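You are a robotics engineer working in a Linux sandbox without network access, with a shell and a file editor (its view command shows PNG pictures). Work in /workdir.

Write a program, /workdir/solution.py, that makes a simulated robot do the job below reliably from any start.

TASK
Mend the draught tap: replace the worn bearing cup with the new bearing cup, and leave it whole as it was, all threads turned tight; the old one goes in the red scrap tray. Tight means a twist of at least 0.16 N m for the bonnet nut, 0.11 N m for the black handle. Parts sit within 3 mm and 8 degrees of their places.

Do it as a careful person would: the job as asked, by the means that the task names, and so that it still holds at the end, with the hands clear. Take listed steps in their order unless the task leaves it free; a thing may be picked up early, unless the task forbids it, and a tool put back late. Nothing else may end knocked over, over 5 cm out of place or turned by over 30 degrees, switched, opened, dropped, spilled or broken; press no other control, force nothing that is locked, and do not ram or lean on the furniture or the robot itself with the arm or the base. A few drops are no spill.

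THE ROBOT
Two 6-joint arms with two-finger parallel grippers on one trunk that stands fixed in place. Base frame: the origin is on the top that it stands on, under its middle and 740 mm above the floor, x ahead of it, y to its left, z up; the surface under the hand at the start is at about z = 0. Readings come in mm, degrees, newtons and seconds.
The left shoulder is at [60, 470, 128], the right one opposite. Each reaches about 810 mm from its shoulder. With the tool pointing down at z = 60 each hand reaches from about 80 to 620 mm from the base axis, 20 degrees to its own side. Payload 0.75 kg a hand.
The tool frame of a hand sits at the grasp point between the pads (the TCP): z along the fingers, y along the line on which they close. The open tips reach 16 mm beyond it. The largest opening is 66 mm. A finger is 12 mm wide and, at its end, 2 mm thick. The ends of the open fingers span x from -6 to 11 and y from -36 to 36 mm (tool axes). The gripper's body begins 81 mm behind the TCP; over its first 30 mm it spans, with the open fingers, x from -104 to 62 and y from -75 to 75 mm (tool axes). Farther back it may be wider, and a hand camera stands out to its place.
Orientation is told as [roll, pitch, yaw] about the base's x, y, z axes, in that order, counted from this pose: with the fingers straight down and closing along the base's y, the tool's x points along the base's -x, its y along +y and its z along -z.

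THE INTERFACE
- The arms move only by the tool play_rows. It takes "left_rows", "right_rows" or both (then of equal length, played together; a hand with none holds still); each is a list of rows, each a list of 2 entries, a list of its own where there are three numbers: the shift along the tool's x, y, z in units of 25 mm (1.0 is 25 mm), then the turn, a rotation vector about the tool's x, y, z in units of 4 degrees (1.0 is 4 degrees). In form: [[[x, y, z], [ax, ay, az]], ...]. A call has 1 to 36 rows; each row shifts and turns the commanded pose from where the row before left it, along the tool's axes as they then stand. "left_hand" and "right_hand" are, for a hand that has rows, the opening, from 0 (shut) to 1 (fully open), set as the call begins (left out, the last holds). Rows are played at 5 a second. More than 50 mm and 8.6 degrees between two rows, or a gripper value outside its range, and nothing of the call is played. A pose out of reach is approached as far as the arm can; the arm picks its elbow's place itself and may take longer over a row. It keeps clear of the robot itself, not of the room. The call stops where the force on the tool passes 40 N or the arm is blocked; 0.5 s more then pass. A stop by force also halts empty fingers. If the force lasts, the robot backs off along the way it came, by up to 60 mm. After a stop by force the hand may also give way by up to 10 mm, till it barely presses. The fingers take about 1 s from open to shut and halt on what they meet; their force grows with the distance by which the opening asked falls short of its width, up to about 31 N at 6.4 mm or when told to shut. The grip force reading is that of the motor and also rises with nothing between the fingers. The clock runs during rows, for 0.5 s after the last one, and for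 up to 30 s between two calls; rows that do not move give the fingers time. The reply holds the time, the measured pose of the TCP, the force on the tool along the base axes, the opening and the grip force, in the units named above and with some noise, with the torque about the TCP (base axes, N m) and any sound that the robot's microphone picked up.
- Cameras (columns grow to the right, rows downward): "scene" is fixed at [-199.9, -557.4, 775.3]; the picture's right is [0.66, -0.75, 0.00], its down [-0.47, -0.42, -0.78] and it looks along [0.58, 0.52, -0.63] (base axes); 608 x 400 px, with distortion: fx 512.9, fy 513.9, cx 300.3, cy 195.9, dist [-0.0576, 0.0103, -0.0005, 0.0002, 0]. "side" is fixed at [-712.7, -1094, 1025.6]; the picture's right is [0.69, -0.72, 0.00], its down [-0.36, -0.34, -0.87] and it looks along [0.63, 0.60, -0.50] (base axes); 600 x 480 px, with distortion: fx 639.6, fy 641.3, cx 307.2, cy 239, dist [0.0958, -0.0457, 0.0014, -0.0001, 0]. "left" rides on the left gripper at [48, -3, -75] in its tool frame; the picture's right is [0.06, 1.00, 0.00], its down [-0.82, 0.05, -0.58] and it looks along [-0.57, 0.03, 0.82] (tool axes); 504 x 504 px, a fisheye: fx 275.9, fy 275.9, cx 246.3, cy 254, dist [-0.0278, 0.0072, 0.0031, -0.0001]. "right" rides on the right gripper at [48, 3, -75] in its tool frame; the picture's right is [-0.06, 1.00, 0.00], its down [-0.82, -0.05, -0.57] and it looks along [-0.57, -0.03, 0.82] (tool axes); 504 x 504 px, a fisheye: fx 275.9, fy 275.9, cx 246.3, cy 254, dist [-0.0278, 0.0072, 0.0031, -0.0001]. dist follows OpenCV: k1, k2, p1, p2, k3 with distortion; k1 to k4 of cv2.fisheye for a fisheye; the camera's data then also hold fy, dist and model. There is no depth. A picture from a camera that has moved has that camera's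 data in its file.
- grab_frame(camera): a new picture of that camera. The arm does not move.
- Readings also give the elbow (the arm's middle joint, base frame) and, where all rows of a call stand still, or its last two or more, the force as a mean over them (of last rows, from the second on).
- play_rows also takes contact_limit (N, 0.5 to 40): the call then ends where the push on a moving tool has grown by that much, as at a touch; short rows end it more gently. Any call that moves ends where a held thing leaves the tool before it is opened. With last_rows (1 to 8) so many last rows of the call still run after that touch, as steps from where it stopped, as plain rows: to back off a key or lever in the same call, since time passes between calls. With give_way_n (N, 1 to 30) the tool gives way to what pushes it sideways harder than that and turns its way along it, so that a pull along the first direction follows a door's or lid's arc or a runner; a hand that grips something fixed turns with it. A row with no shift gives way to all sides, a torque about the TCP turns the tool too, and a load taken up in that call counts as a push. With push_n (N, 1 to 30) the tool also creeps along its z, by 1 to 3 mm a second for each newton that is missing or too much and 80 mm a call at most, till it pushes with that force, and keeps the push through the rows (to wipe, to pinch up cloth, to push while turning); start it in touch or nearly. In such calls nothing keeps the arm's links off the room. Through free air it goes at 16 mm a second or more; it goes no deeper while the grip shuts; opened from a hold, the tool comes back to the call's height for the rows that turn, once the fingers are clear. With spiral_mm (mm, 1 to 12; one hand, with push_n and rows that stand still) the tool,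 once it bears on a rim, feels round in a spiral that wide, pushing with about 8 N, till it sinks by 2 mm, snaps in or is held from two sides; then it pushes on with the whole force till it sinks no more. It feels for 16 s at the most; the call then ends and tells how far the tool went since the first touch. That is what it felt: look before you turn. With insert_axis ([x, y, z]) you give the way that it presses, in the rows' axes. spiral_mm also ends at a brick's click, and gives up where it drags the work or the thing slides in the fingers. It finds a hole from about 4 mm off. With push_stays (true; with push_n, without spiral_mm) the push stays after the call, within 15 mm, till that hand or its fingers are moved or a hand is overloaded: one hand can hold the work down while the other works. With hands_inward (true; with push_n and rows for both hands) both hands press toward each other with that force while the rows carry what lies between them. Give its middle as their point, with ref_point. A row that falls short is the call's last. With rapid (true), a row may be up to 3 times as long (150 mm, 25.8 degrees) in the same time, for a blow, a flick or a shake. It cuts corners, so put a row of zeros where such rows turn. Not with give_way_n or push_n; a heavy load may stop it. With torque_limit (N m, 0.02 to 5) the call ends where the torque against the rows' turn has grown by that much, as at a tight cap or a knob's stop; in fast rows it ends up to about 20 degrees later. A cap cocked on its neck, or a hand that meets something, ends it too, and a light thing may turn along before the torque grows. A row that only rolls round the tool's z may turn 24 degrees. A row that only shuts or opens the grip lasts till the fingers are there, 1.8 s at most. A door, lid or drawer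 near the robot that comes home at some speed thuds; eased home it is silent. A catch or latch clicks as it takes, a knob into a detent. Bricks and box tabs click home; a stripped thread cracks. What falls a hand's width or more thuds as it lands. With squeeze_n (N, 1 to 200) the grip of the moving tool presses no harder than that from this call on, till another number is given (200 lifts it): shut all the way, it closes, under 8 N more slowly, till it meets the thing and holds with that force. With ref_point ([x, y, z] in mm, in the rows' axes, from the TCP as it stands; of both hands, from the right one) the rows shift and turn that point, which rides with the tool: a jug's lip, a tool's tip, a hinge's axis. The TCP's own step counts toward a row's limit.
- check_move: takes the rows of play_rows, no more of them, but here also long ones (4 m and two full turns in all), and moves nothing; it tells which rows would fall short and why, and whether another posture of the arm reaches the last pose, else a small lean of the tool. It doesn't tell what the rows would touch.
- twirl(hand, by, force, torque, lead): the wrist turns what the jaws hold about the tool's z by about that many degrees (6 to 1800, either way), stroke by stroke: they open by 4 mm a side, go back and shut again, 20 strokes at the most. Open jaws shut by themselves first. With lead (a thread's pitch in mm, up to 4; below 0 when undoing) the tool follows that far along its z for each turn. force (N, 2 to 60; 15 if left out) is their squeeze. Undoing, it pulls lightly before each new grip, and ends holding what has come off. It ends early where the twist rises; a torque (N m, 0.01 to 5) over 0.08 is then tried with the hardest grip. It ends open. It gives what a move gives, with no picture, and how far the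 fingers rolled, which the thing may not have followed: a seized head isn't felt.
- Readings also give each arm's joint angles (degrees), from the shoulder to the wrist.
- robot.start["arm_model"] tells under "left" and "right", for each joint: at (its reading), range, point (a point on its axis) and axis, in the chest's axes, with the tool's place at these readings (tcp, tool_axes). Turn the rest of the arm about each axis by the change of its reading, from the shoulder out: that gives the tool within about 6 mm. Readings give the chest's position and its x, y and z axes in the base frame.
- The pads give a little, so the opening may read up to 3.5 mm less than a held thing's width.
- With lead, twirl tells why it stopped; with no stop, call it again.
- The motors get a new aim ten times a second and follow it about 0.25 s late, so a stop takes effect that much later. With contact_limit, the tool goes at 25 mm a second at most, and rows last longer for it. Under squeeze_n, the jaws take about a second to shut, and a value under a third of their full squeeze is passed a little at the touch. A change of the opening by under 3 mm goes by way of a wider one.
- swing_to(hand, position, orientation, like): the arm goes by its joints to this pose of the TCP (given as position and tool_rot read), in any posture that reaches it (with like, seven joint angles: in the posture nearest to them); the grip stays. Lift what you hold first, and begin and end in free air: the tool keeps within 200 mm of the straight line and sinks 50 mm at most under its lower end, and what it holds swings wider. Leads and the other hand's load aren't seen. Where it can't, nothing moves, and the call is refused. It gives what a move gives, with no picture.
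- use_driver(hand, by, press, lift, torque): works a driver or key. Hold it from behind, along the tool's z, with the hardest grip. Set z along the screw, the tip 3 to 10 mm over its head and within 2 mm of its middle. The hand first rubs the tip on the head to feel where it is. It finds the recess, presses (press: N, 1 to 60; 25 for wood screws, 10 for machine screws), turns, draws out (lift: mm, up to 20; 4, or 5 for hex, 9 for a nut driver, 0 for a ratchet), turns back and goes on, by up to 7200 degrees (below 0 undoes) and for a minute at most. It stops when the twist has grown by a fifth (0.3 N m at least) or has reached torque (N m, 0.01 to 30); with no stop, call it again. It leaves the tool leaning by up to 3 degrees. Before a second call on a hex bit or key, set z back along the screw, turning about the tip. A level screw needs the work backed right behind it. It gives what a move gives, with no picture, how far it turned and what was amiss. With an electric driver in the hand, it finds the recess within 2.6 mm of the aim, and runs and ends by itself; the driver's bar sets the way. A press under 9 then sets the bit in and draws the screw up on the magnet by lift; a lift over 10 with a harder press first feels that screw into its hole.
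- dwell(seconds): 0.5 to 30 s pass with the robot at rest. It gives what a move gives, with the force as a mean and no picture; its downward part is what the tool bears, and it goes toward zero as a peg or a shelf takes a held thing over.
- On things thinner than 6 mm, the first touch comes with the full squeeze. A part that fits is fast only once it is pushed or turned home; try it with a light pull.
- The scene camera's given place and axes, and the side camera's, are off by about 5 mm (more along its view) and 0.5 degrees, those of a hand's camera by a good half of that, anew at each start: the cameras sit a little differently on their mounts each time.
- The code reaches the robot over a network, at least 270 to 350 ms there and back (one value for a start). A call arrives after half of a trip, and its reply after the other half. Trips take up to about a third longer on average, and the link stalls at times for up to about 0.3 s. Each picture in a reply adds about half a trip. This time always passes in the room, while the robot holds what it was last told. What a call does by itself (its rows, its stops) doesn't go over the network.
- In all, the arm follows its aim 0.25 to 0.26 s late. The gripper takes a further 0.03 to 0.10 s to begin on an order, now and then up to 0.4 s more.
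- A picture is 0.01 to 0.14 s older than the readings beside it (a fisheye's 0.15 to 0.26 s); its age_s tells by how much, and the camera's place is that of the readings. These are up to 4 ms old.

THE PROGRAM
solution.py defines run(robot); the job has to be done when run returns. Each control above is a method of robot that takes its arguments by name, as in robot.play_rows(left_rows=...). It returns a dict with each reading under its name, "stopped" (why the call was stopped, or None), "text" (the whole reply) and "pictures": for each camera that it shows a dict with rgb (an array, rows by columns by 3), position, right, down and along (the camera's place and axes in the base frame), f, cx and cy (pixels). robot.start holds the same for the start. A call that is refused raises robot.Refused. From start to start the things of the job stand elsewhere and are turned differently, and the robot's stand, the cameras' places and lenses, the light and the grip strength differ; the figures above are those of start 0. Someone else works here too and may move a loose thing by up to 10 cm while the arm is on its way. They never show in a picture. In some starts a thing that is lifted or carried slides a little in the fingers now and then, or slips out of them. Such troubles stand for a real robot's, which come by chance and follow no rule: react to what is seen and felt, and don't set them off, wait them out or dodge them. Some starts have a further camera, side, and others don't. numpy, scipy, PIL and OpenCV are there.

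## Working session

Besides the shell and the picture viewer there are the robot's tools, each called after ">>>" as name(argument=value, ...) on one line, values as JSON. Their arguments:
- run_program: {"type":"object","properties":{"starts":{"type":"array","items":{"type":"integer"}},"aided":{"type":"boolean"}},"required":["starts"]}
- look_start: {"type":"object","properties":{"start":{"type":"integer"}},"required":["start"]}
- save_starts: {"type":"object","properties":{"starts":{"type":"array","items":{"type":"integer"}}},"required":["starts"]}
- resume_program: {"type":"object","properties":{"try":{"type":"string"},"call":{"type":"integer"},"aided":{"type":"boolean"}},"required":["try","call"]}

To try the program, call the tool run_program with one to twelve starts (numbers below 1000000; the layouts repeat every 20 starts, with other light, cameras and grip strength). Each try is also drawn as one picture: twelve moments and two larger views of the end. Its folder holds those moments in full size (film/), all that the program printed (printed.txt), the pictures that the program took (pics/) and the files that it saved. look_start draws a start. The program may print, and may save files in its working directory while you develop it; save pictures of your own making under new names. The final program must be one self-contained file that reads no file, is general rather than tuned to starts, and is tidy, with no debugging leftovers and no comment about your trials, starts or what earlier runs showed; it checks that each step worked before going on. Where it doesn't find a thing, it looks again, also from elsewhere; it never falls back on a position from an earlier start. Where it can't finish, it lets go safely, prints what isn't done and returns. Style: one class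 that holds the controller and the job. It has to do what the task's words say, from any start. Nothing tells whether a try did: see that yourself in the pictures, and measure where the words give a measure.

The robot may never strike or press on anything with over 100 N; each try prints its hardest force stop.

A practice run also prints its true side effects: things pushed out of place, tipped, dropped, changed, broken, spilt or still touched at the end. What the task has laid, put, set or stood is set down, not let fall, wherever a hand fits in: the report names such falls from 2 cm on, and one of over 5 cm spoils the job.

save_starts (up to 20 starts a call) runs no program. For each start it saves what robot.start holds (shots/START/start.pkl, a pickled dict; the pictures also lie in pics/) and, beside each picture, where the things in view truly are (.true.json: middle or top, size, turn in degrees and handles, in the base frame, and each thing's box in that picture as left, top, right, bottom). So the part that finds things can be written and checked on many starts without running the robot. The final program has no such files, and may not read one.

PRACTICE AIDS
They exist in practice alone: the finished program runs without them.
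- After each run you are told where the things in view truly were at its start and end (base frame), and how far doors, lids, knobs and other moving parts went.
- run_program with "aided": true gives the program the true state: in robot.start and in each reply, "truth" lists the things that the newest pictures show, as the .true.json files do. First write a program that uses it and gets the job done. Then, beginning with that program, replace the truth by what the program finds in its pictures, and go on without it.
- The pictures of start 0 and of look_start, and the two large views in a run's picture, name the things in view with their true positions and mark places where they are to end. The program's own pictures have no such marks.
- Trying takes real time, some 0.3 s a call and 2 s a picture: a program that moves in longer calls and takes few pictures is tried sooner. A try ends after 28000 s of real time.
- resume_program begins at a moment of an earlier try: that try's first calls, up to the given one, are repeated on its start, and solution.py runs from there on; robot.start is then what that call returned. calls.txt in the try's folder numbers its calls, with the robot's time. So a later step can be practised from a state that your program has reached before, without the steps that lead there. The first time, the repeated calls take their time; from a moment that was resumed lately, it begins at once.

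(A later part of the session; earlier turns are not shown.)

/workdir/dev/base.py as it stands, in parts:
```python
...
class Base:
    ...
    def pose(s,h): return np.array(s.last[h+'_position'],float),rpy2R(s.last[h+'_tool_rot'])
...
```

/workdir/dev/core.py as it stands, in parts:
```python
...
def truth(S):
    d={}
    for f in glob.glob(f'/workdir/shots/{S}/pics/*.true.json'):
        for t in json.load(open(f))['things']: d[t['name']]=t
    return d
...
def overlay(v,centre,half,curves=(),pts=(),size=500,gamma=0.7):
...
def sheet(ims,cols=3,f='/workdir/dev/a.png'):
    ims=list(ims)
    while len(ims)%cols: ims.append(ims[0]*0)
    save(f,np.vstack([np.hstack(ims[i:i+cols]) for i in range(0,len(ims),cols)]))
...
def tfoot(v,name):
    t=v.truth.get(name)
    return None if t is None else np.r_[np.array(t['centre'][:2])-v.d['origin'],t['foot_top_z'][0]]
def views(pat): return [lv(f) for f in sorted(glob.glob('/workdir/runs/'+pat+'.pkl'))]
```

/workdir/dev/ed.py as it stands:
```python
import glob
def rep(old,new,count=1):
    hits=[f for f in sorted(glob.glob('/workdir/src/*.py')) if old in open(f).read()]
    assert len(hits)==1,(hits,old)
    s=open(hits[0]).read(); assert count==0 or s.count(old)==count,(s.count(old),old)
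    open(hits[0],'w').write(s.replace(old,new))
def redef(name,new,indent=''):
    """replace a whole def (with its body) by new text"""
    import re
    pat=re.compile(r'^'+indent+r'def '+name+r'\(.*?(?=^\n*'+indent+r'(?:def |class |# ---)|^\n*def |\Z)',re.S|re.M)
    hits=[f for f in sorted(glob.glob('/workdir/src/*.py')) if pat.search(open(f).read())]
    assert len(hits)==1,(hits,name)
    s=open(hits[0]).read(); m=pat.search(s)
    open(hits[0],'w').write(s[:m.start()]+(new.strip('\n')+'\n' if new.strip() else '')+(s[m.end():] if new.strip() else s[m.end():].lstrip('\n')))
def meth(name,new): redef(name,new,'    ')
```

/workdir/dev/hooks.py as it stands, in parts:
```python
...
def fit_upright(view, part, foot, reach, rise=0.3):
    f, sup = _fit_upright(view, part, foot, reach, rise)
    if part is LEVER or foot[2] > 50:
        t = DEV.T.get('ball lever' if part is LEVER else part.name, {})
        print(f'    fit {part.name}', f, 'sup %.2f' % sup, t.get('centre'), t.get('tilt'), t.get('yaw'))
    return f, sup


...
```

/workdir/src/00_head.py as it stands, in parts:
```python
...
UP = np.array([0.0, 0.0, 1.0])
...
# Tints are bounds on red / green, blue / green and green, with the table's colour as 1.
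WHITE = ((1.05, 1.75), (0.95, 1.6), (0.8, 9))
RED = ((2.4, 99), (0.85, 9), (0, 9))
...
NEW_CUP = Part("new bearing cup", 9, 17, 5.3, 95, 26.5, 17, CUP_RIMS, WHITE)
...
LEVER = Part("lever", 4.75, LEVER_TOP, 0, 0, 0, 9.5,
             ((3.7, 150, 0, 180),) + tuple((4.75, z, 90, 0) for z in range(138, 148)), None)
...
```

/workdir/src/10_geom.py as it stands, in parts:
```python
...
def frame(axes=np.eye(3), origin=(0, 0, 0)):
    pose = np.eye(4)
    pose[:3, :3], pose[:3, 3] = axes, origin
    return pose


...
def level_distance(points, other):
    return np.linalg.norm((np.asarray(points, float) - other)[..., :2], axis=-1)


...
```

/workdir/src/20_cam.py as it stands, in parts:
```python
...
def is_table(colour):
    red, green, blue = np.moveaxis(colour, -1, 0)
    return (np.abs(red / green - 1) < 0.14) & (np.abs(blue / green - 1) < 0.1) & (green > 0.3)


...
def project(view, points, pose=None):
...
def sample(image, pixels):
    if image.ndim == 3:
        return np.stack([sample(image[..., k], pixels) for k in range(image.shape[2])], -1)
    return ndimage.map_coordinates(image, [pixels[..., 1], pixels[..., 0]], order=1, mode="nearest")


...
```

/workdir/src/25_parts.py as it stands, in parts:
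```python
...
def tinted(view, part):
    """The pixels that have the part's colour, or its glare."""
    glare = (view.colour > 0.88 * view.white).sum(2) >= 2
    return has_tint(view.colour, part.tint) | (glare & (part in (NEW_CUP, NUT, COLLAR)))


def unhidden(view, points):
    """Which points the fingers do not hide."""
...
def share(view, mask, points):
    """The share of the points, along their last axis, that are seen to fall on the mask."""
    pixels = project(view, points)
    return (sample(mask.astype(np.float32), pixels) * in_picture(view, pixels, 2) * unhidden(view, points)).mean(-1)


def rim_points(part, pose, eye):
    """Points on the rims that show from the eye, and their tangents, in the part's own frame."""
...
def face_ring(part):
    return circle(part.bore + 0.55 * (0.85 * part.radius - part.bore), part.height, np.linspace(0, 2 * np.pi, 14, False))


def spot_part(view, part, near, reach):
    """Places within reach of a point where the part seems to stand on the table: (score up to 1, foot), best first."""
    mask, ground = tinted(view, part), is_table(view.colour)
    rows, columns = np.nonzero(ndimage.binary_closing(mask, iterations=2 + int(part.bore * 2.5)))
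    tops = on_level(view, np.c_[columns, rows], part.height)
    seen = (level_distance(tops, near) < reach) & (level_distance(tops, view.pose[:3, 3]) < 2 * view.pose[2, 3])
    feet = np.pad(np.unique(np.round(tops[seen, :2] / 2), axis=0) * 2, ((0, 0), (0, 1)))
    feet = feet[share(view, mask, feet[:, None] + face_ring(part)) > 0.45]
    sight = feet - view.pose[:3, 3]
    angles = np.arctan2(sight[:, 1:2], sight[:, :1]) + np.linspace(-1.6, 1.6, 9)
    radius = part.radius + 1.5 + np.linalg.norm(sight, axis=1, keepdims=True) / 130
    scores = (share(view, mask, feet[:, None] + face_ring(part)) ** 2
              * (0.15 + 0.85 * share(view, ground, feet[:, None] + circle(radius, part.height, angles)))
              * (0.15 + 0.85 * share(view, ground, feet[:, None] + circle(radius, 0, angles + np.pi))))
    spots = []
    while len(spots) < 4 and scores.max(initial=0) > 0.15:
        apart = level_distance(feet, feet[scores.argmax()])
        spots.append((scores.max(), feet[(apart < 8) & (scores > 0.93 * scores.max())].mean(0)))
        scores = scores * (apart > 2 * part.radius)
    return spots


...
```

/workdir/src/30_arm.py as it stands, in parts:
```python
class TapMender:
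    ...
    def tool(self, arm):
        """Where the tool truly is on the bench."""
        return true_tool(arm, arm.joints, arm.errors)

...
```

View /workdir/runs/021_start5/film.png

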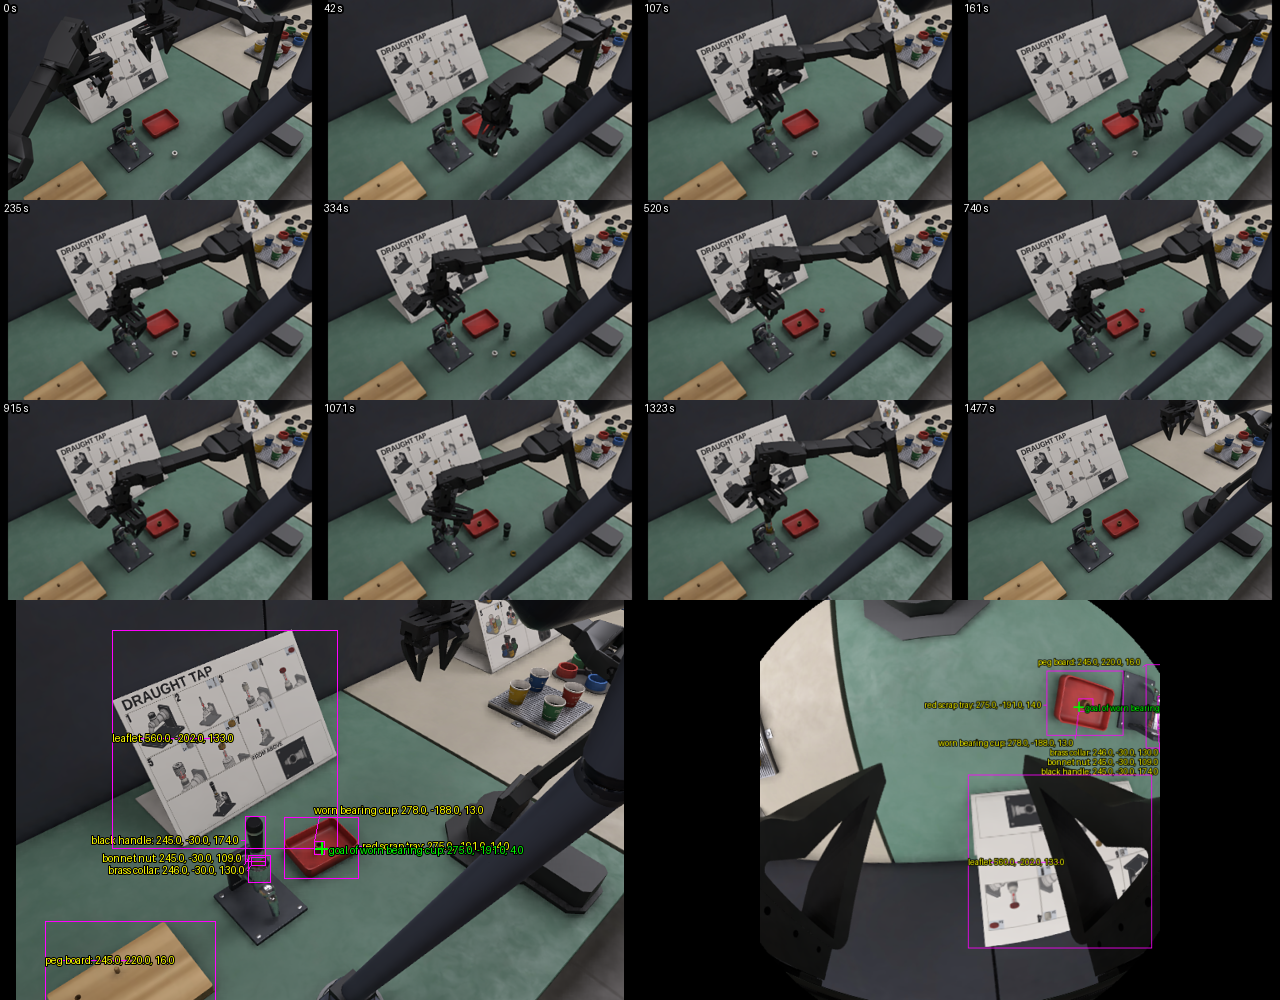

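```bash
cd /workdir/dev && cat > q10.py <<'EOF'
from core import *
import sys
ims=[]
for v in views(sys.argv[1]+'/v*find_lever'):
    foot,sup=fit_upright(v,LEVER,np.zeros(3),4.5)
    t=v.truth.get('ball lever',{})
    print(v.name,foot,sup,v.tool[:3,3],{k:t.get(k) for k in ('centre','tilt','yaw','foot_top_z')})
    pts,_=rim_points(LEVER,frame(origin=foot),v.pose[:3,3])
    ims.append(overlay(v,project(v,UP*140),60,[project(v,pts+foot)],size=380))
sheet(ims,4)
print(t)
EOF
python3 q10.py '021*'; sed -n '392,402p' ../runs/021_start5/calls.txt | cut -c1-400
```

```text
021s0/v190_l_find_lever [-0.7   0.62  0.14] 0.7857142857142857 [  0.5   20.92 161.77] {'centre': [345.0, 70.0, 111.0], 'tilt': 0, 'yaw': -90.0, 'foot_top_z': [72.0, 150.0]}
021s5/v187_r_find_lever [-0.65 -0.77  0.12] 0.8571428571428571 [ -0.71 -22.74 165.85] {'centre': [245.0, -30.0, 111.0], 'tilt': 0, 'yaw': -90.0, 'foot_top_z': [72.0, 150.0]}
021s5/v259_r_find_lever [-0.73 -2.86 -0.13] 0.6428571428571429 [  0.53 -21.48 166.37] {'centre': [245.0, -30.0, 111.0], 'tilt': 0, 'yaw': -90.0, 'foot_top_z': [72.0, 150.0]}
021s5/v304_r_find_lever [-0.44 -2.77 -0.14] 0.7380952380952381 [ -1.34 -22.37 165.99] {'centre': [245.0, -30.0, 111.0], 'tilt': 0, 'yaw': -90.0, 'foot_top_z': [72.0, 150.0]}
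021s5/v333_r_find_lever [-0.5  -0.28  0.05] 0.8333333333333334 [ -2.31 -24.09 164.28] {'centre': [245.0, -30.0, 111.0], 'tilt': 0, 'yaw': -90.0, 'foot_top_z': [72.0, 150.0]}
021s5/v368_r_find_lever [-0.52 -0.2   0.05] 0.9047619047619048 [ -1.05 -22.88 160.43] {'centre': [245.0, -30.0, 111.0], 'tilt': 0, 'yaw': -90.0, 'foot_top_z': [72.0, 150.0]}
021s5/v527_r_find_lever [-0.39 -0.1   0.04] 0.7857142857142857 [ -1.21 -23.99 161.69] {'centre': [245.0, -30.0, 111.0], 'tilt': 0, 'yaw': -90.0, 'foot_top_z': [72.0, 150.0]}
021s5/v563_r_find_lever [-4.44 -5.17 -0.12] 0.47619047619047616 [ -0.79 -21.81 160.15] {'centre': [245.0, -29.0, 111.0], 'tilt': 1, 'yaw': -90.0, 'foot_top_z': [72.0, 150.0]}
021s5/v606_r_find_lever [-0.44 -1.32  0.06] 0.7380952380952381 [  0.16 -21.91 160.98] {'centre': [245.0, -31.0, 111.0], 'tilt': 1, 'yaw': -90.0, 'foot_top_z': [72.0, 150.0]}
{'name': 'ball lever', 'centre': [245.0, -31.0, 111.0], 'size': [16.0, 16.0, 78.0], 'yaw': -90.0, 'tilt': 1, 'foot_top_z': [72.0, 150.0]}
392 870.5 s play_rows
393 871.5 s play_rows
394 872.6 s play_rows
395 873.6 s play_rows
396 874.7 s play_rows
397 875.7 s play_rows
398 876.7 s play_rows
399 880.1 s play_rows
400 881.9 s play_rows
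401 883.0 s play_rows
402 888.5 s play_rows
```

View /workdir/dev/a.png

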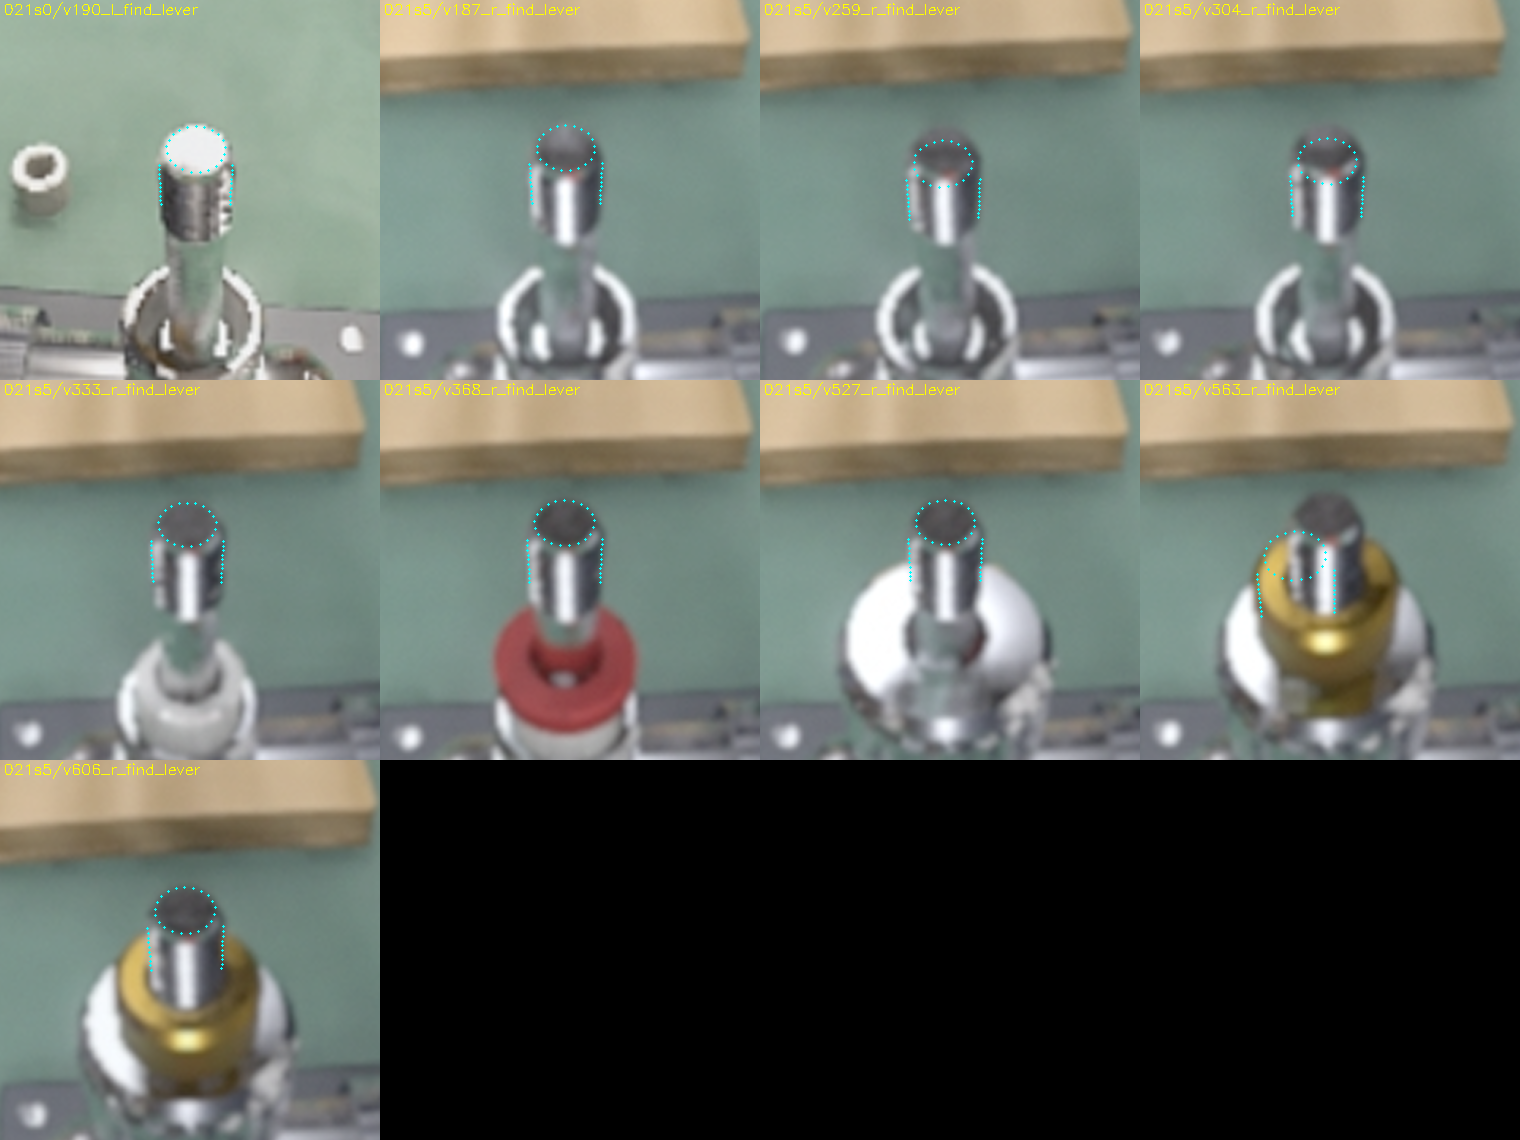

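```bash
cd /workdir/dev && cat > q11.py <<'EOF'
from core import *
import sys
ims=[]
for v in views('021*0/v*study')+views('021*0/v*pick_up'):
    c=tfoot(v,NEW_CUP.name)
    sp=spot_part(v,NEW_CUP,np.zeros(3),600)
    print(v.name,c,[(round(float(s),2),np.round(f[:2])) for s,f in sp])
    if c is not None:
        px=project(v,c+UP*17); col=sample(v.colour,project(v,c+face_ring(NEW_CUP))); 
        print('    ',np.median(col,0),v.white,share(v,tinted(v,NEW_CUP),c+face_ring(NEW_CUP)),unhidden(v,c[None]),level_distance(c,v.pose[:3,3])/v.pose[2,3])
        ims.append(overlay(v,px,30,[project(v,c+face_ring(NEW_CUP))],size=250))
sheet(ims,6)
EOF
python3 q11.py
```

```text
021s0/v017_l_study [ 56. -94.   0.] [(1.0, array([-179.,   84.])), (1.0, array([-169.,  204.])), (1.0, array([-163.,  222.])), (1.0, array([-155.,   64.]))]
     [0.7  0.5  0.43] [2.01 1.64 1.93] 0.0 [ True] 1.018861911730821
021s0/v019_l_study [ 56. -94.   0.] [(1.0, array([-170.,  108.])), (1.0, array([-151.,   94.])), (1.0, array([-151.,  192.])), (1.0, array([-141.,  176.]))]
     [0.83 0.72 0.76] [1.99 1.62 1.92] 0.2175746 [ True] 1.7692789993237008
021s0/v021_l_study [ 56. -94.   0.] [(1.0, array([-257.,   -7.])), (1.0, array([-247.,  -73.])), (1.0, array([-241.,  -56.])), (1.0, array([-239.,   -2.]))]
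     [1.85 1.52 1.74] [2.07 1.67 1.98] 0.9912181 [ True] 1.2465902790891696
021s0/v023_l_study [ 56. -94.   0.] [(1.0, array([-227.,  -57.])), (1.0, array([-208.,  -76.])), (1.0, array([-189.,   44.])), (1.0, array([-179.,  195.]))]
     [1.7  1.45 1.62] [2.01 1.64 1.93] 1.0 [ True] 1.0348191774420452
021s0/v025_l_study [ 56. -94.   0.] [(1.0, array([-37., 123.])), (1.0, array([-29.,  85.])), (1.0, array([-26., 104.])), (1.0, array([-20., 128.]))]
     [1.53 1.21 1.4 ] [1.95 1.58 1.86] 0.81382173 [ True] 1.4120085620212146
021s0/v027_l_study [ 56. -94.   0.] [(1.0, array([-75.,  33.])), (1.0, array([-74.,  51.])), (1.0, array([-64., 132.])), (1.0, array([-43., 123.]))]
     [1.52 1.33 1.46] [1.98 1.62 1.9 ] 0.9251191 [ True] 1.0020391299539861
021s0/v216_r_study [ 56. -94.   0.] [(1.0, array([-206., -190.])), (1.0, array([-173., -238.])), (1.0, array([-166., -258.])), (1.0, array([-159., -281.]))]
     [1.67 1.39 1.58] [1.76 1.42 1.67] 1.0 [ True] 0.6860586105425756
021s0/v218_r_study [ 56. -94.   0.] [(1.0, array([-162., -244.])), (1.0, array([-148., -256.])), (1.0, array([-114., -253.])), (1.0, array([-101., -271.]))]
     [1.47 1.28 1.41] [1.89 1.53 1.8 ] 0.9780039 [ True] 1.2458750789359816
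021s0/v220_r_study [ 56. -94.   0.] [(1.0, array([-257.,  -19.])), (1.0, array([-236., -191.])), (1.0, array([-236., -165.])), (1.0, array([-234.,  -75.]))]
     [1.53 1.32 1.46] [1.89 1.52 1.78] 0.9997444 [ True] 1.311098278100142
021s0/v222_r_study [ 56. -94.   0.] [(1.0, array([-227.,  -76.])), (1.0, array([-217., -186.])), (1.0, array([-209.,  -68.])), (1.0, array([-203., -196.]))]
     [1.61 1.36 1.54] [1.84 1.49 1.75] 1.0 [ True] 0.8487099405349285
021s0/v224_r_study [ 56. -94.   0.] [(1.0, array([  29., -298.])), (1.0, array([  38., -250.])), (1.0, array([ 56., -96.])), (1.0, array([  79., -274.]))]
     [1.68 1.39 1.55] [1.89 1.55 1.81] 0.9875098 [ True] 0.7142782946909914
021s0/v226_r_study [ 56. -94.   0.] [(1.0, array([ -15., -311.])), (1.0, array([  -7., -275.])), (1.0, array([  22., -224.])), (1.0, array([  25., -320.]))]
     [1.72 1.42 1.63] [1.81 1.48 1.74] 1.0 [ True] 0.5021637864364366
021s0/v195_l_pick_up [ 56. -94.   0.] [(1.0, array([-185.,   72.])), (1.0, array([-177.,   89.])), (1.0, array([-169.,  219.])), (1.0, array([-163.,  200.]))]
     [0.27 0.2  0.19] [2.07 1.69 1.99] 0.0 [False] 0.8695340302257307
021s0/v197_l_pick_up [ 56. -94.   0.] [(1.0, array([-146.,  214.])), (1.0, array([-142.,  180.])), (1.0, array([-133.,  196.])), (1.0, array([-115.,  192.]))]
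     [1.67 1.4  1.54] [1.88 1.54 1.81] 1.0 [ True] 0.7491864215416572
021s0/v199_l_pick_up [ 56. -94.   0.] [(1.0, array([-92., 148.])), (1.0, array([-84.,  28.])), (1.0, array([-69.,  28.])), (0.97, array([-80., 132.]))]
     [1.62 1.39 1.54] [1.89 1.56 1.82] 0.83242464 [ True] 0.6536139594982342
021s0/v201_l_pick_up [ 56. -94.   0.] [(1.0, array([-140.,  185.])), (1.0, array([-137.,  209.])), (1.0, array([-122.,  195.])), (1.0, array([-124.,  217.]))]
     [0.22 0.18 0.18] [1.93 1.57 1.85] 0.0 [False] 1.0180415950985742
021s0/v203_l_pick_up [ 56. -94.   0.] [(1.0, array([-247.,  -77.])), (1.0, array([-240.,  -58.])), (1.0, array([-237., -166.])), (1.0, array([-229., -101.]))]
     [1.77 1.44 1.65] [2.02 1.64 1.95] 1.0 [ True] 0.7587524425366415
021s0/v205_l_pick_up [ 56. -94.   0.] [(1.0, array([-19.,  79.])), (0.98, array([31., 74.])), (0.93, array([-52., 134.])), (0.93, array([  19., -545.]))]
     [1.64 1.35 1.5 ] [2.2  1.8  2.12] 0.9768716 [ True] 0.7357151676071518
021s0/v207_l_pick_up [ 56. -94.   0.] [(1.0, array([-24.,  85.])), (0.99, array([-37., 125.])), (0.82, array([  -4., -160.])), (0.68, array([-8., 78.]))]
     [1.42 1.25 1.38] [1.93 1.6  1.88] 0.8098707 [ True] 0.9912817516486648
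021s0/v228_r_pick_up [ 56. -94.   0.] [(0.66, array([-170., -238.])), (0.47, array([ 187., -131.])), (0.45, array([-149.,  -30.])), (0.41, array([-126.,  -32.]))]
     [0.29 0.24 0.25] [1.61 1.33 1.55] 0.0 [False] 0.8003857414442824
021s0/v230_r_pick_up [ 56. -94.   0.] [(1.0, array([-164., -243.])), (1.0, array([-101., -262.])), (1.0, array([ -89., -249.])), (1.0, array([ -72., -239.]))]
     [1.63 1.35 1.54] [1.8  1.47 1.72] 1.0 [ True] 0.6860820004316578
021s0/v232_r_pick_up [ 56. -94.   0.] [(1.0, array([-103., -260.])), (1.0, array([ -98., -114.])), (1.0, array([ -86., -252.])), (1.0, array([ -69., -330.]))]
     [1.67 1.39 1.58] [1.85 1.5  1.76] 1.0 [ True] 0.5748742481799691
021s0/v234_r_pick_up [ 56. -94.   0.] [(0.46, array([-135.,  -13.])), (0.46, array([ 120., -525.])), (0.41, array([ 193., -132.])), (0.27, array([ 180., -188.]))]
     [0.31 0.26 0.26] [1.68 1.4  1.62] 0.0 [False] 0.9688588744622246
021s0/v236_r_pick_up [ 56. -94.   0.] [(1.0, array([-229.,  -78.])), (1.0, array([-218., -398.])), (1.0, array([-216., -178.])), (1.0, array([-213., -198.]))]
     [1.65 1.35 1.56] [1.67 1.35 1.59] 1.0 [ True] 0.7178814996472684
021s0/v238_r_pick_up [ 56. -94.   0.] [(1.0, array([  27., -410.])), (1.0, array([  39., -423.])), (1.0, array([ 56., -95.])), (0.89, array([  27., -331.]))]
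     [1.58 1.33 1.48] [1.75 1.44 1.68] 1.0 [ True] 0.6730402999572598
021s0/v240_r_pick_up [ 56. -94.   0.] [(1.0, array([ 55., -96.])), (0.63, array([ -46., -420.])), (0.45, array([  24., -336.])), (0.36, array([  32., -424.]))]
     [1.51 1.28 1.43] [1.65 1.36 1.59] 1.0 [ True] 0.923931026808516
```

View /workdir/dev/a.png

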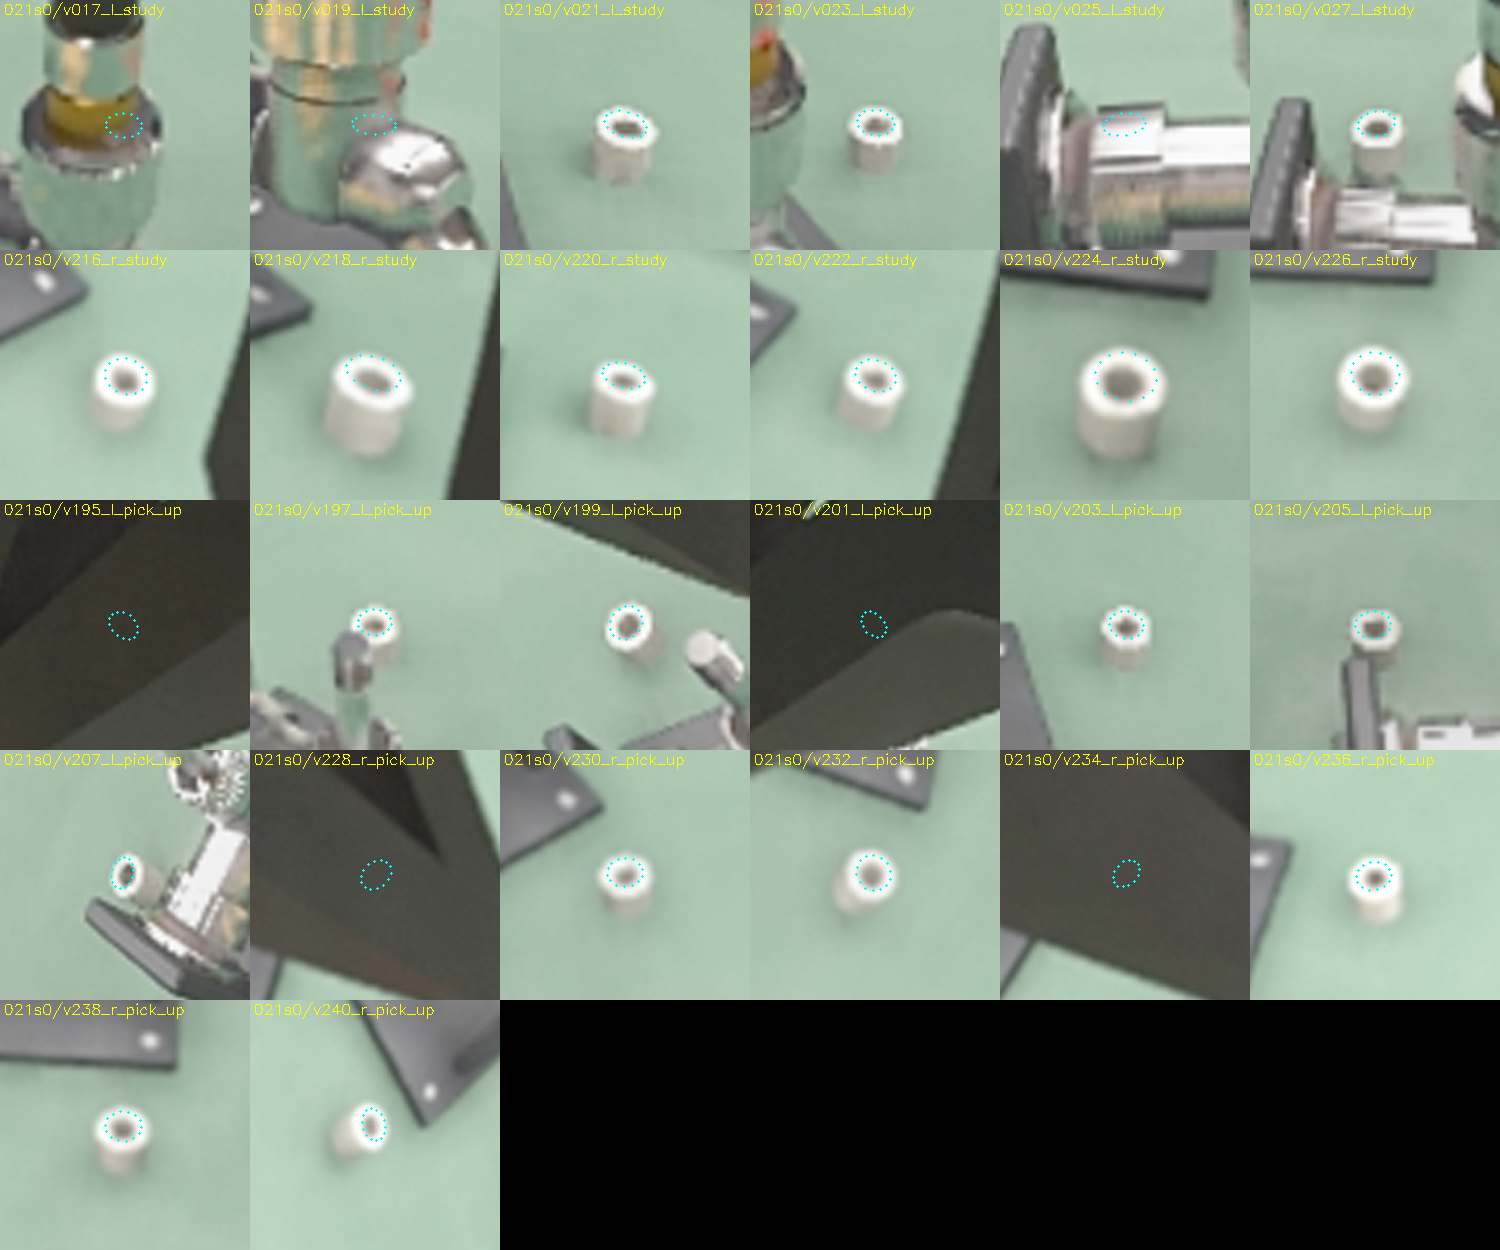

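```bash
cd /workdir/dev && cat > e2.py <<'EOF'
from ed import *
rep('''    mask, ground = tinted(view, part), is_table(view.colour)
''','''    mask = tinted(view, part)
    ground = is_table(view.colour) & ~mask
''')
rep('WHITE = ((1.05, 1.75)','WHITE = ((1.09, 1.75)')
EOF
python3 e2.py; cat > q12.py <<'EOF'
from core import *
import sys
# rank of the true cup among spots
res=[]
for v in views('0[12]*/v*study')+views('021*/v*pick_up')+views('021*/v*close_in')+views('020*/v*find_tray'):
    if v.tool is None or 'origin' not in v.d or v.d['origin'] is None: continue
    c=tfoot(v,NEW_CUP.name)
    if c is None or c[2]>1: continue
    if share(v,np.ones(v.colour.shape[:2],bool),c+face_ring(NEW_CUP))<0.9: continue
    sp=spot_part(v,NEW_CUP,np.zeros(3),600)
    good=[s for s,f in sp if level_distance(f,c)<12]; bad=[(round(float(s),2),np.round(f[:2]).tolist()) for s,f in sp if level_distance(f,c)>=12]
    col=np.median(sample(v.colour,project(v,c+face_ring(NEW_CUP))),0)
    print(v.name,np.round(good,2),bad[:2],col[[0,2,1]]/[col[1],col[1],1])
EOF
python3 q12.py | cut -c1-170 | tail -75
```

```text
019s5/v020_r_study [1.] [(0.22, [-261.0, -12.0]), (0.22, [-205.0, 59.0])] [1.28 1.1  1.79]
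019s5/v022_r_study [1.] [(0.52, [-104.0, -256.0]), (0.43, [202.0, 21.0])] [1.32 1.11 1.64]
020s0/v017_l_study [] [(0.47, [354.0, -146.0]), (0.34, [184.0, -114.0])] [1.4  0.84 0.49]
020s0/v019_l_study [] [(0.23, [-132.0, 200.0]), (0.22, [35.0, -89.0])] [1.13 1.04 0.73]
020s0/v021_l_study [1.] [(0.52, [36.0, -87.0]), (0.43, [193.0, -120.0])] [1.2  1.14 1.56]
020s0/v023_l_study [1.] [(0.44, [351.0, -149.0]), (0.29, [40.0, -82.0])] [1.22 1.12 1.43]
020s0/v025_l_study [] [(0.53, [-18.0, 80.0]), (0.26, [176.0, -158.0])] [1.26 1.16 1.2 ]
020s0/v027_l_study [0.72] [(0.48, [-19.0, 76.0]), (0.3, [138.0, -369.0])] [1.16 1.1  1.32]
020s0/v186_r_study [1.] [(0.35, [8.0, 57.0]), (0.21, [45.0, 66.0])] [1.22 1.14 1.39]
020s0/v188_r_study [1.] [(0.62, [39.0, -108.0]), (0.27, [-2.0, 78.0])] [1.15 1.11 1.31]
020s0/v190_r_study [1.] [(0.62, [34.0, -93.0]), (0.43, [183.0, -123.0])] [1.17 1.11 1.34]
020s0/v192_r_study [1.] [(0.33, [157.0, 143.0]), (0.3, [26.0, 42.0])] [1.2  1.14 1.35]
020s0/v194_r_study [1.] [(0.61, [108.0, 146.0]), (0.38, [-2.0, 86.0])] [1.2  1.12 1.37]
020s0/v196_r_study [1.] [(0.38, [194.0, -128.0]), (0.33, [96.0, 122.0])] [1.22 1.16 1.38]
020s5/v016_r_study [1.] [(0.41, [208.0, 23.0]), (0.34, [-96.0, -257.0])] [1.31 1.1  1.67]
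020s5/v020_r_study [1.] [(0.25, [-262.0, -12.0]), (0.23, [-204.0, 56.0])] [1.29 1.1  1.75]
020s5/v022_r_study [1.] [(0.46, [205.0, 24.0]), (0.27, [223.0, 29.0])] [1.31 1.1  1.67]
021s0/v017_l_study [] [(0.47, [352.0, -146.0]), (0.32, [136.0, -372.0])] [1.42 0.86 0.5 ]
021s0/v019_l_study [] [(0.27, [-129.0, 207.0]), (0.23, [42.0, -84.0])] [1.16 1.06 0.72]
021s0/v021_l_study [1.] [(0.61, [36.0, -86.0]), (0.4, [191.0, -120.0])] [1.22 1.14 1.52]
021s0/v023_l_study [1.] [(0.44, [350.0, -149.0]), (0.25, [327.0, -141.0])] [1.18 1.12 1.45]
021s0/v025_l_study [] [(0.29, [-16.0, 82.0]), (0.26, [170.0, -184.0])] [1.27 1.17 1.21]
021s0/v027_l_study [0.78] [(0.31, [188.0, -109.0]), (0.31, [-44.0, 50.0])] [1.15 1.1  1.33]
021s0/v216_r_study [1.] [(0.49, [10.0, 56.0]), (0.22, [44.0, 68.0])] [1.21 1.14 1.39]
021s0/v218_r_study [1.] [(0.64, [39.0, -107.0]), (0.3, [-6.0, 72.0])] [1.15 1.1  1.28]
021s0/v220_r_study [1.] [(0.62, [34.0, -93.0]), (0.43, [177.0, -123.0])] [1.16 1.1  1.32]
021s0/v222_r_study [1.] [(0.41, [157.0, 143.0]), (0.39, [134.0, 120.0])] [1.18 1.13 1.36]
021s0/v224_r_study [1.] [(0.38, [0.0, 86.0]), (0.25, [100.0, 100.0])] [1.21 1.12 1.39]
021s0/v226_r_study [1.] [(0.38, [194.0, -129.0]), (0.31, [-34.0, 66.0])] [1.21 1.15 1.42]
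021s5/v016_r_study [1.] [(0.38, [207.0, 22.0]), (0.32, [-80.0, -246.0])] [1.31 1.1  1.62]
021s5/v020_r_study [1.] [(0.25, [-262.0, -12.0]), (0.23, [-205.0, 58.0])] [1.28 1.09 1.8 ]
021s5/v022_r_study [1.] [(0.59, [-104.0, -256.0]), (0.43, [203.0, 21.0])] [1.32 1.11 1.64]
021s0/v197_l_pick_up [0.68] [(0.53, [-142.0, 46.0]), (0.45, [357.0, -147.0])] [1.19 1.1  1.4 ]
021s0/v203_l_pick_up [1.] [(0.41, [193.0, -122.0]), (0.38, [355.0, -151.0])] [1.23 1.15 1.44]
021s0/v205_l_pick_up [0.8] [(0.72, [-40.0, -104.0]), (0.31, [123.0, -509.0])] [1.21 1.11 1.35]
021s0/v207_l_pick_up [0.41] [(0.64, [-5.0, -159.0]), (0.27, [-12.0, -83.0])] [1.14 1.1  1.25]
021s0/v230_r_pick_up [1.] [(0.43, [118.0, -521.0]), (0.42, [192.0, -128.0])] [1.21 1.14 1.35]
021s0/v232_r_pick_up [1.] [(0.42, [191.0, -128.0]), (0.4, [-143.0, -40.0])] [1.2  1.14 1.39]
021s0/v236_r_pick_up [1.] [(0.55, [-144.0, 40.0]), (0.48, [-166.0, -232.0])] [1.23 1.16 1.35]
021s0/v238_r_pick_up [1.] [(0.4, [100.0, 106.0]), (0.34, [-34.0, 70.0])] [1.19 1.11 1.33]
021s0/v240_r_pick_up [1.] [(0.24, [172.0, -248.0]), (0.23, [-394.0, -223.0])] [1.17 1.12 1.28]
021s5/v200_r_pick_up [1.] [(0.59, [-54.0, -410.0]), (0.31, [-87.0, -401.0])] [1.24 1.08 1.6 ]
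021s5/v202_r_pick_up [1.] [(0.81, [8.0, 112.0]), (0.67, [-9.0, -273.0])] [1.3  1.11 1.59]
021s5/v208_r_pick_up [1.] [(0.71, [-58.0, -408.0]), (0.53, [-58.0, -324.0])] [1.3  1.1  1.73]
021s5/v212_r_pick_up [1.] [(0.73, [49.0, -565.0]), (0.51, [39.0, -415.0])] [1.25 1.08 1.28]
021s0/v193_l_close_in [] [(0.21, [12.0, -62.0])] [1.31 1.12 0.85]
021s0/v211_l_close_in [] [(0.22, [2.0, -74.0]), (0.16, [-8.0, -58.0])] [1.15 1.1  1.34]
021s0/v213_l_close_in [0.59] [(0.31, [36.0, -82.0]), (0.21, [86.0, 110.0])] [1.16 1.1  1.46]
021s0/v247_l_close_in [1.] [(0.67, [31.0, -103.0]), (0.19, [-316.0, -24.0])] [1.19 1.13 1.48]
021s5/v190_r_close_in [1.] [] [1.29 1.11 1.51]
021s5/v198_r_close_in [0.62] [(0.51, [-144.0, -156.0]), (0.21, [-112.0, -178.0])] [1.31 1.1  1.89]
021s5/v216_r_close_in [1.] [(0.39, [-234.0, -170.0])] [1.32 1.1  1.44]
021s5/v221_r_close_in [0.87] [] [1.27 1.08 0.78]
021s5/v262_r_close_in [1.] [(0.23, [26.0, -274.0]), (0.21, [30.0, 48.0])] [1.29 1.1  1.8 ]
021s5/v267_r_close_in [0.96] [] [1.31 1.1  1.4 ]
021s5/v307_r_close_in [1.] [(0.17, [35.0, 42.0])] [1.29 1.1  1.68]
021s5/v312_r_close_in [0.98] [] [1.3  1.09 1.2 ]
020s0/v173_l_find_tray [0.4] [(0.53, [-144.0, 46.0]), (0.41, [-106.0, 100.0])] [1.18 1.1  1.39]
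020s0/v181_l_find_tray [0.69] [(0.33, [96.0, 100.0]), (0.17, [110.0, 116.0])] [1.2  1.13 1.38]
020s0/v183_l_find_tray [0.32] [(0.77, [-4.0, -166.0]), (0.39, [100.0, 113.0])] [1.13 1.1  1.31]
020s0/v207_l_find_tray [0.4] [(0.53, [-144.0, 46.0]), (0.42, [-86.0, 28.0])] [1.2  1.13 1.41]
020s0/v215_l_find_tray [0.72] [(0.21, [97.0, 104.0]), (0.17, [116.0, 109.0])] [1.2  1.13 1.42]
020s0/v217_l_find_tray [0.32] [(0.55, [-4.0, -164.0]), (0.36, [99.0, 112.0])] [1.18 1.1  1.24]
020s0/v222_r_find_tray [1.] [(0.41, [120.0, -522.0]), (0.4, [190.0, -129.0])] [1.22 1.13 1.32]
020s0/v224_r_find_tray [1.] [(0.4, [193.0, -127.0]), (0.2, [188.0, -146.0])] [1.19 1.13 1.41]
020s5/v172_r_find_tray [1.] [(0.53, [-56.0, -412.0]), (0.31, [-87.0, -402.0])] [1.27 1.09 1.66]
020s5/v178_r_find_tray [1.] [(0.43, [-54.0, -413.0]), (0.31, [-88.0, -403.0])] [1.28 1.09 1.66]
020s5/v210_r_find_tray [1.] [(0.75, [-54.0, -410.0]), (0.37, [-48.0, -328.0])] [1.27 1.09 1.64]
020s5/v216_r_find_tray [1.] [(0.59, [-54.0, -414.0]), (0.38, [-53.0, -332.0])] [1.27 1.09 1.66]
020s5/v249_r_find_tray [1.] [(0.73, [-55.0, -412.0]), (0.44, [-50.0, -332.0])] [1.29 1.09 1.64]
020s5/v255_r_find_tray [1.] [(0.63, [-54.0, -415.0]), (0.51, [-52.0, -334.0])] [1.29 1.09 1.63]
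020s5/v287_r_find_tray [1.] [(0.54, [-54.0, -420.0]), (0.49, [-58.0, -404.0])] [1.29 1.09 1.66]
020s5/v293_r_find_tray [1.] [(0.45, [-54.0, -414.0]), (0.31, [-88.0, -401.0])] [1.28 1.09 1.65]
020s5/v327_r_find_tray [1.] [(0.79, [-56.0, -416.0]), (0.32, [-48.0, -330.0])] [1.27 1.09 1.69]
020s5/v333_r_find_tray [1.] [(0.78, [-56.0, -414.0]), (0.31, [-86.0, -404.0])] [1.28 1.08 1.63]
```

```bash
cd /workdir/dev && cat > q10.py <<'EOF'
from core import *
import sys
ims=[]
L2=LEVER._replace(rims=((3.9, 150, 180, 100),(3.7,150,0,60)) + tuple((4.75, z, 90, 0) for z in range(143, 149)))
def hue(v,k=2.0):
    c=ndimage.gaussian_filter(v.colour,(0.5,0.5,0))
    g=c[...,1:2]
    return SimpleNamespace(**{**vars(v),'colour':np.dstack([k*c[...,::2]/(g+0.05),0.3*np.log(g+0.1)]).astype(np.float32)})
V=views('021*/v*find_lever')+[v for v in views('021*/v*reach_round') if v.tool[2,3]<200 and abs(v.tool[:2,3]).max()<15 and v.opening<64]
for v in V:
    f0,s0=fit_upright(v,LEVER,np.zeros(3),4.5)
    h=hue(v)
    f1,s1=fit_upright(h,LEVER,np.zeros(3),3.5)
    foot,sup=fit_upright(h,L2,np.zeros(3),3.5)
    t=v.truth.get('ball lever',{})
    print(v.name,f0[:2],round(s0,2),f1[:2],round(s1,2),foot[:2],round(sup,2),{k:t.get(k) for k in ('centre','tilt')})
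    pts,_=rim_points(L2,frame(origin=foot),v.pose[:3,3])
    ims.append(overlay(v,project(v,UP*146),35,[project(v,pts+foot)],size=250))
sheet(ims,6)
EOF
python3 q10.py
```

```text
021s0/v190_l_find_lever [-0.7   0.62] 0.79 [-0.76  0.26] 0.62 [-0.7   0.58] 0.69 {'centre': [345.0, 70.0, 111.0], 'tilt': 0}
021s5/v187_r_find_lever [-0.65 -0.77] 0.86 [-1.  -0.5] 0.79 [-1.01 -0.87] 0.69 {'centre': [245.0, -30.0, 111.0], 'tilt': 0}
021s5/v259_r_find_lever [-0.73 -2.86] 0.64 [-0.97 -0.27] 0.74 [-0.89 -1.45] 0.69 {'centre': [245.0, -30.0, 111.0], 'tilt': 0}
021s5/v304_r_find_lever [-0.44 -2.77] 0.74 [-0.65 -0.41] 0.81 [-0.68 -0.58] 0.78 {'centre': [245.0, -30.0, 111.0], 'tilt': 0}
021s5/v333_r_find_lever [-0.5  -0.28] 0.83 [-0.66 -0.36] 0.79 [-0.64 -0.8 ] 0.72 {'centre': [245.0, -30.0, 111.0], 'tilt': 0}
021s5/v368_r_find_lever [-0.52 -0.2 ] 0.9 [-0.83 -0.49] 0.74 [-0.78 -0.84] 0.66 {'centre': [245.0, -30.0, 111.0], 'tilt': 0}
021s5/v527_r_find_lever [-0.39 -0.1 ] 0.79 [-0.72 -0.5 ] 0.57 [-0.67 -0.75] 0.53 {'centre': [245.0, -30.0, 111.0], 'tilt': 0}
021s5/v563_r_find_lever [-4.44 -5.17] 0.48 [-0.67  0.48] 0.79 [-0.7   0.05] 0.66 {'centre': [245.0, -29.0, 111.0], 'tilt': 1}
021s5/v606_r_find_lever [-0.44 -1.32] 0.74 [-0.7  -1.75] 0.74 [-0.7 -1.9] 0.69 {'centre': [245.0, -31.0, 111.0], 'tilt': 1}
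021s0/v074_l_reach_round [-0.31  1.7 ] 0.6 [-0.34  0.67] 0.52 [0.02 0.74] 0.47 {'centre': [345.0, 71.0, 111.0], 'tilt': 1}
021s0/v098_l_reach_round [-0.57  0.35] 0.76 [-0.89  1.  ] 0.79 [-0.83  0.97] 0.66 {'centre': [345.0, 70.0, 111.0], 'tilt': 0}
021s0/v141_l_reach_round [-0.46  0.19] 0.67 [-0.76  0.73] 0.71 [-0.7   0.95] 0.75 {'centre': [345.0, 70.0, 111.0], 'tilt': 0}
021s0/v164_l_reach_round [-0.47  1.26] 0.74 [-0.5   0.64] 0.81 [-0.5   0.84] 0.75 {'centre': [345.0, 70.0, 111.0], 'tilt': 0}
021s5/v072_r_reach_round [-4.39 -2.71] 0.81 [-0.23 -1.33] 0.5 [-0.08 -1.58] 0.53 {'centre': [245.0, -30.0, 111.0], 'tilt': 0}
021s5/v097_r_reach_round [-0.43 -0.29] 0.74 [-0.43 -0.36] 0.43 [-0.05 -0.25] 0.47 {'centre': [245.0, -30.0, 111.0], 'tilt': 0}
021s5/v138_r_reach_round [-1.65 -4.56] 0.62 [-0.85 -1.67] 0.52 [-2.45 -2.43] 0.34 {'centre': [245.0, -30.0, 111.0], 'tilt': 0}
021s5/v162_r_reach_round [-0.03 -1.17] 0.48 [-0.11 -0.21] 0.69 [-0.16 -0.21] 0.62 {'centre': [245.0, -30.0, 111.0], 'tilt': 0}
021s5/v403_r_reach_round [-0.42  0.46] 0.57 [-0.74 -0.05] 0.45 [-0.76 -0.24] 0.47 {'centre': [245.0, -30.0, 111.0], 'tilt': 0}
021s5/v413_r_reach_round [ 0.11 -4.51] 0.55 [-1.98  1.18] 0.45 [1.   1.07] 0.53 {'centre': [245.0, -30.0, 111.0], 'tilt': 0}
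```

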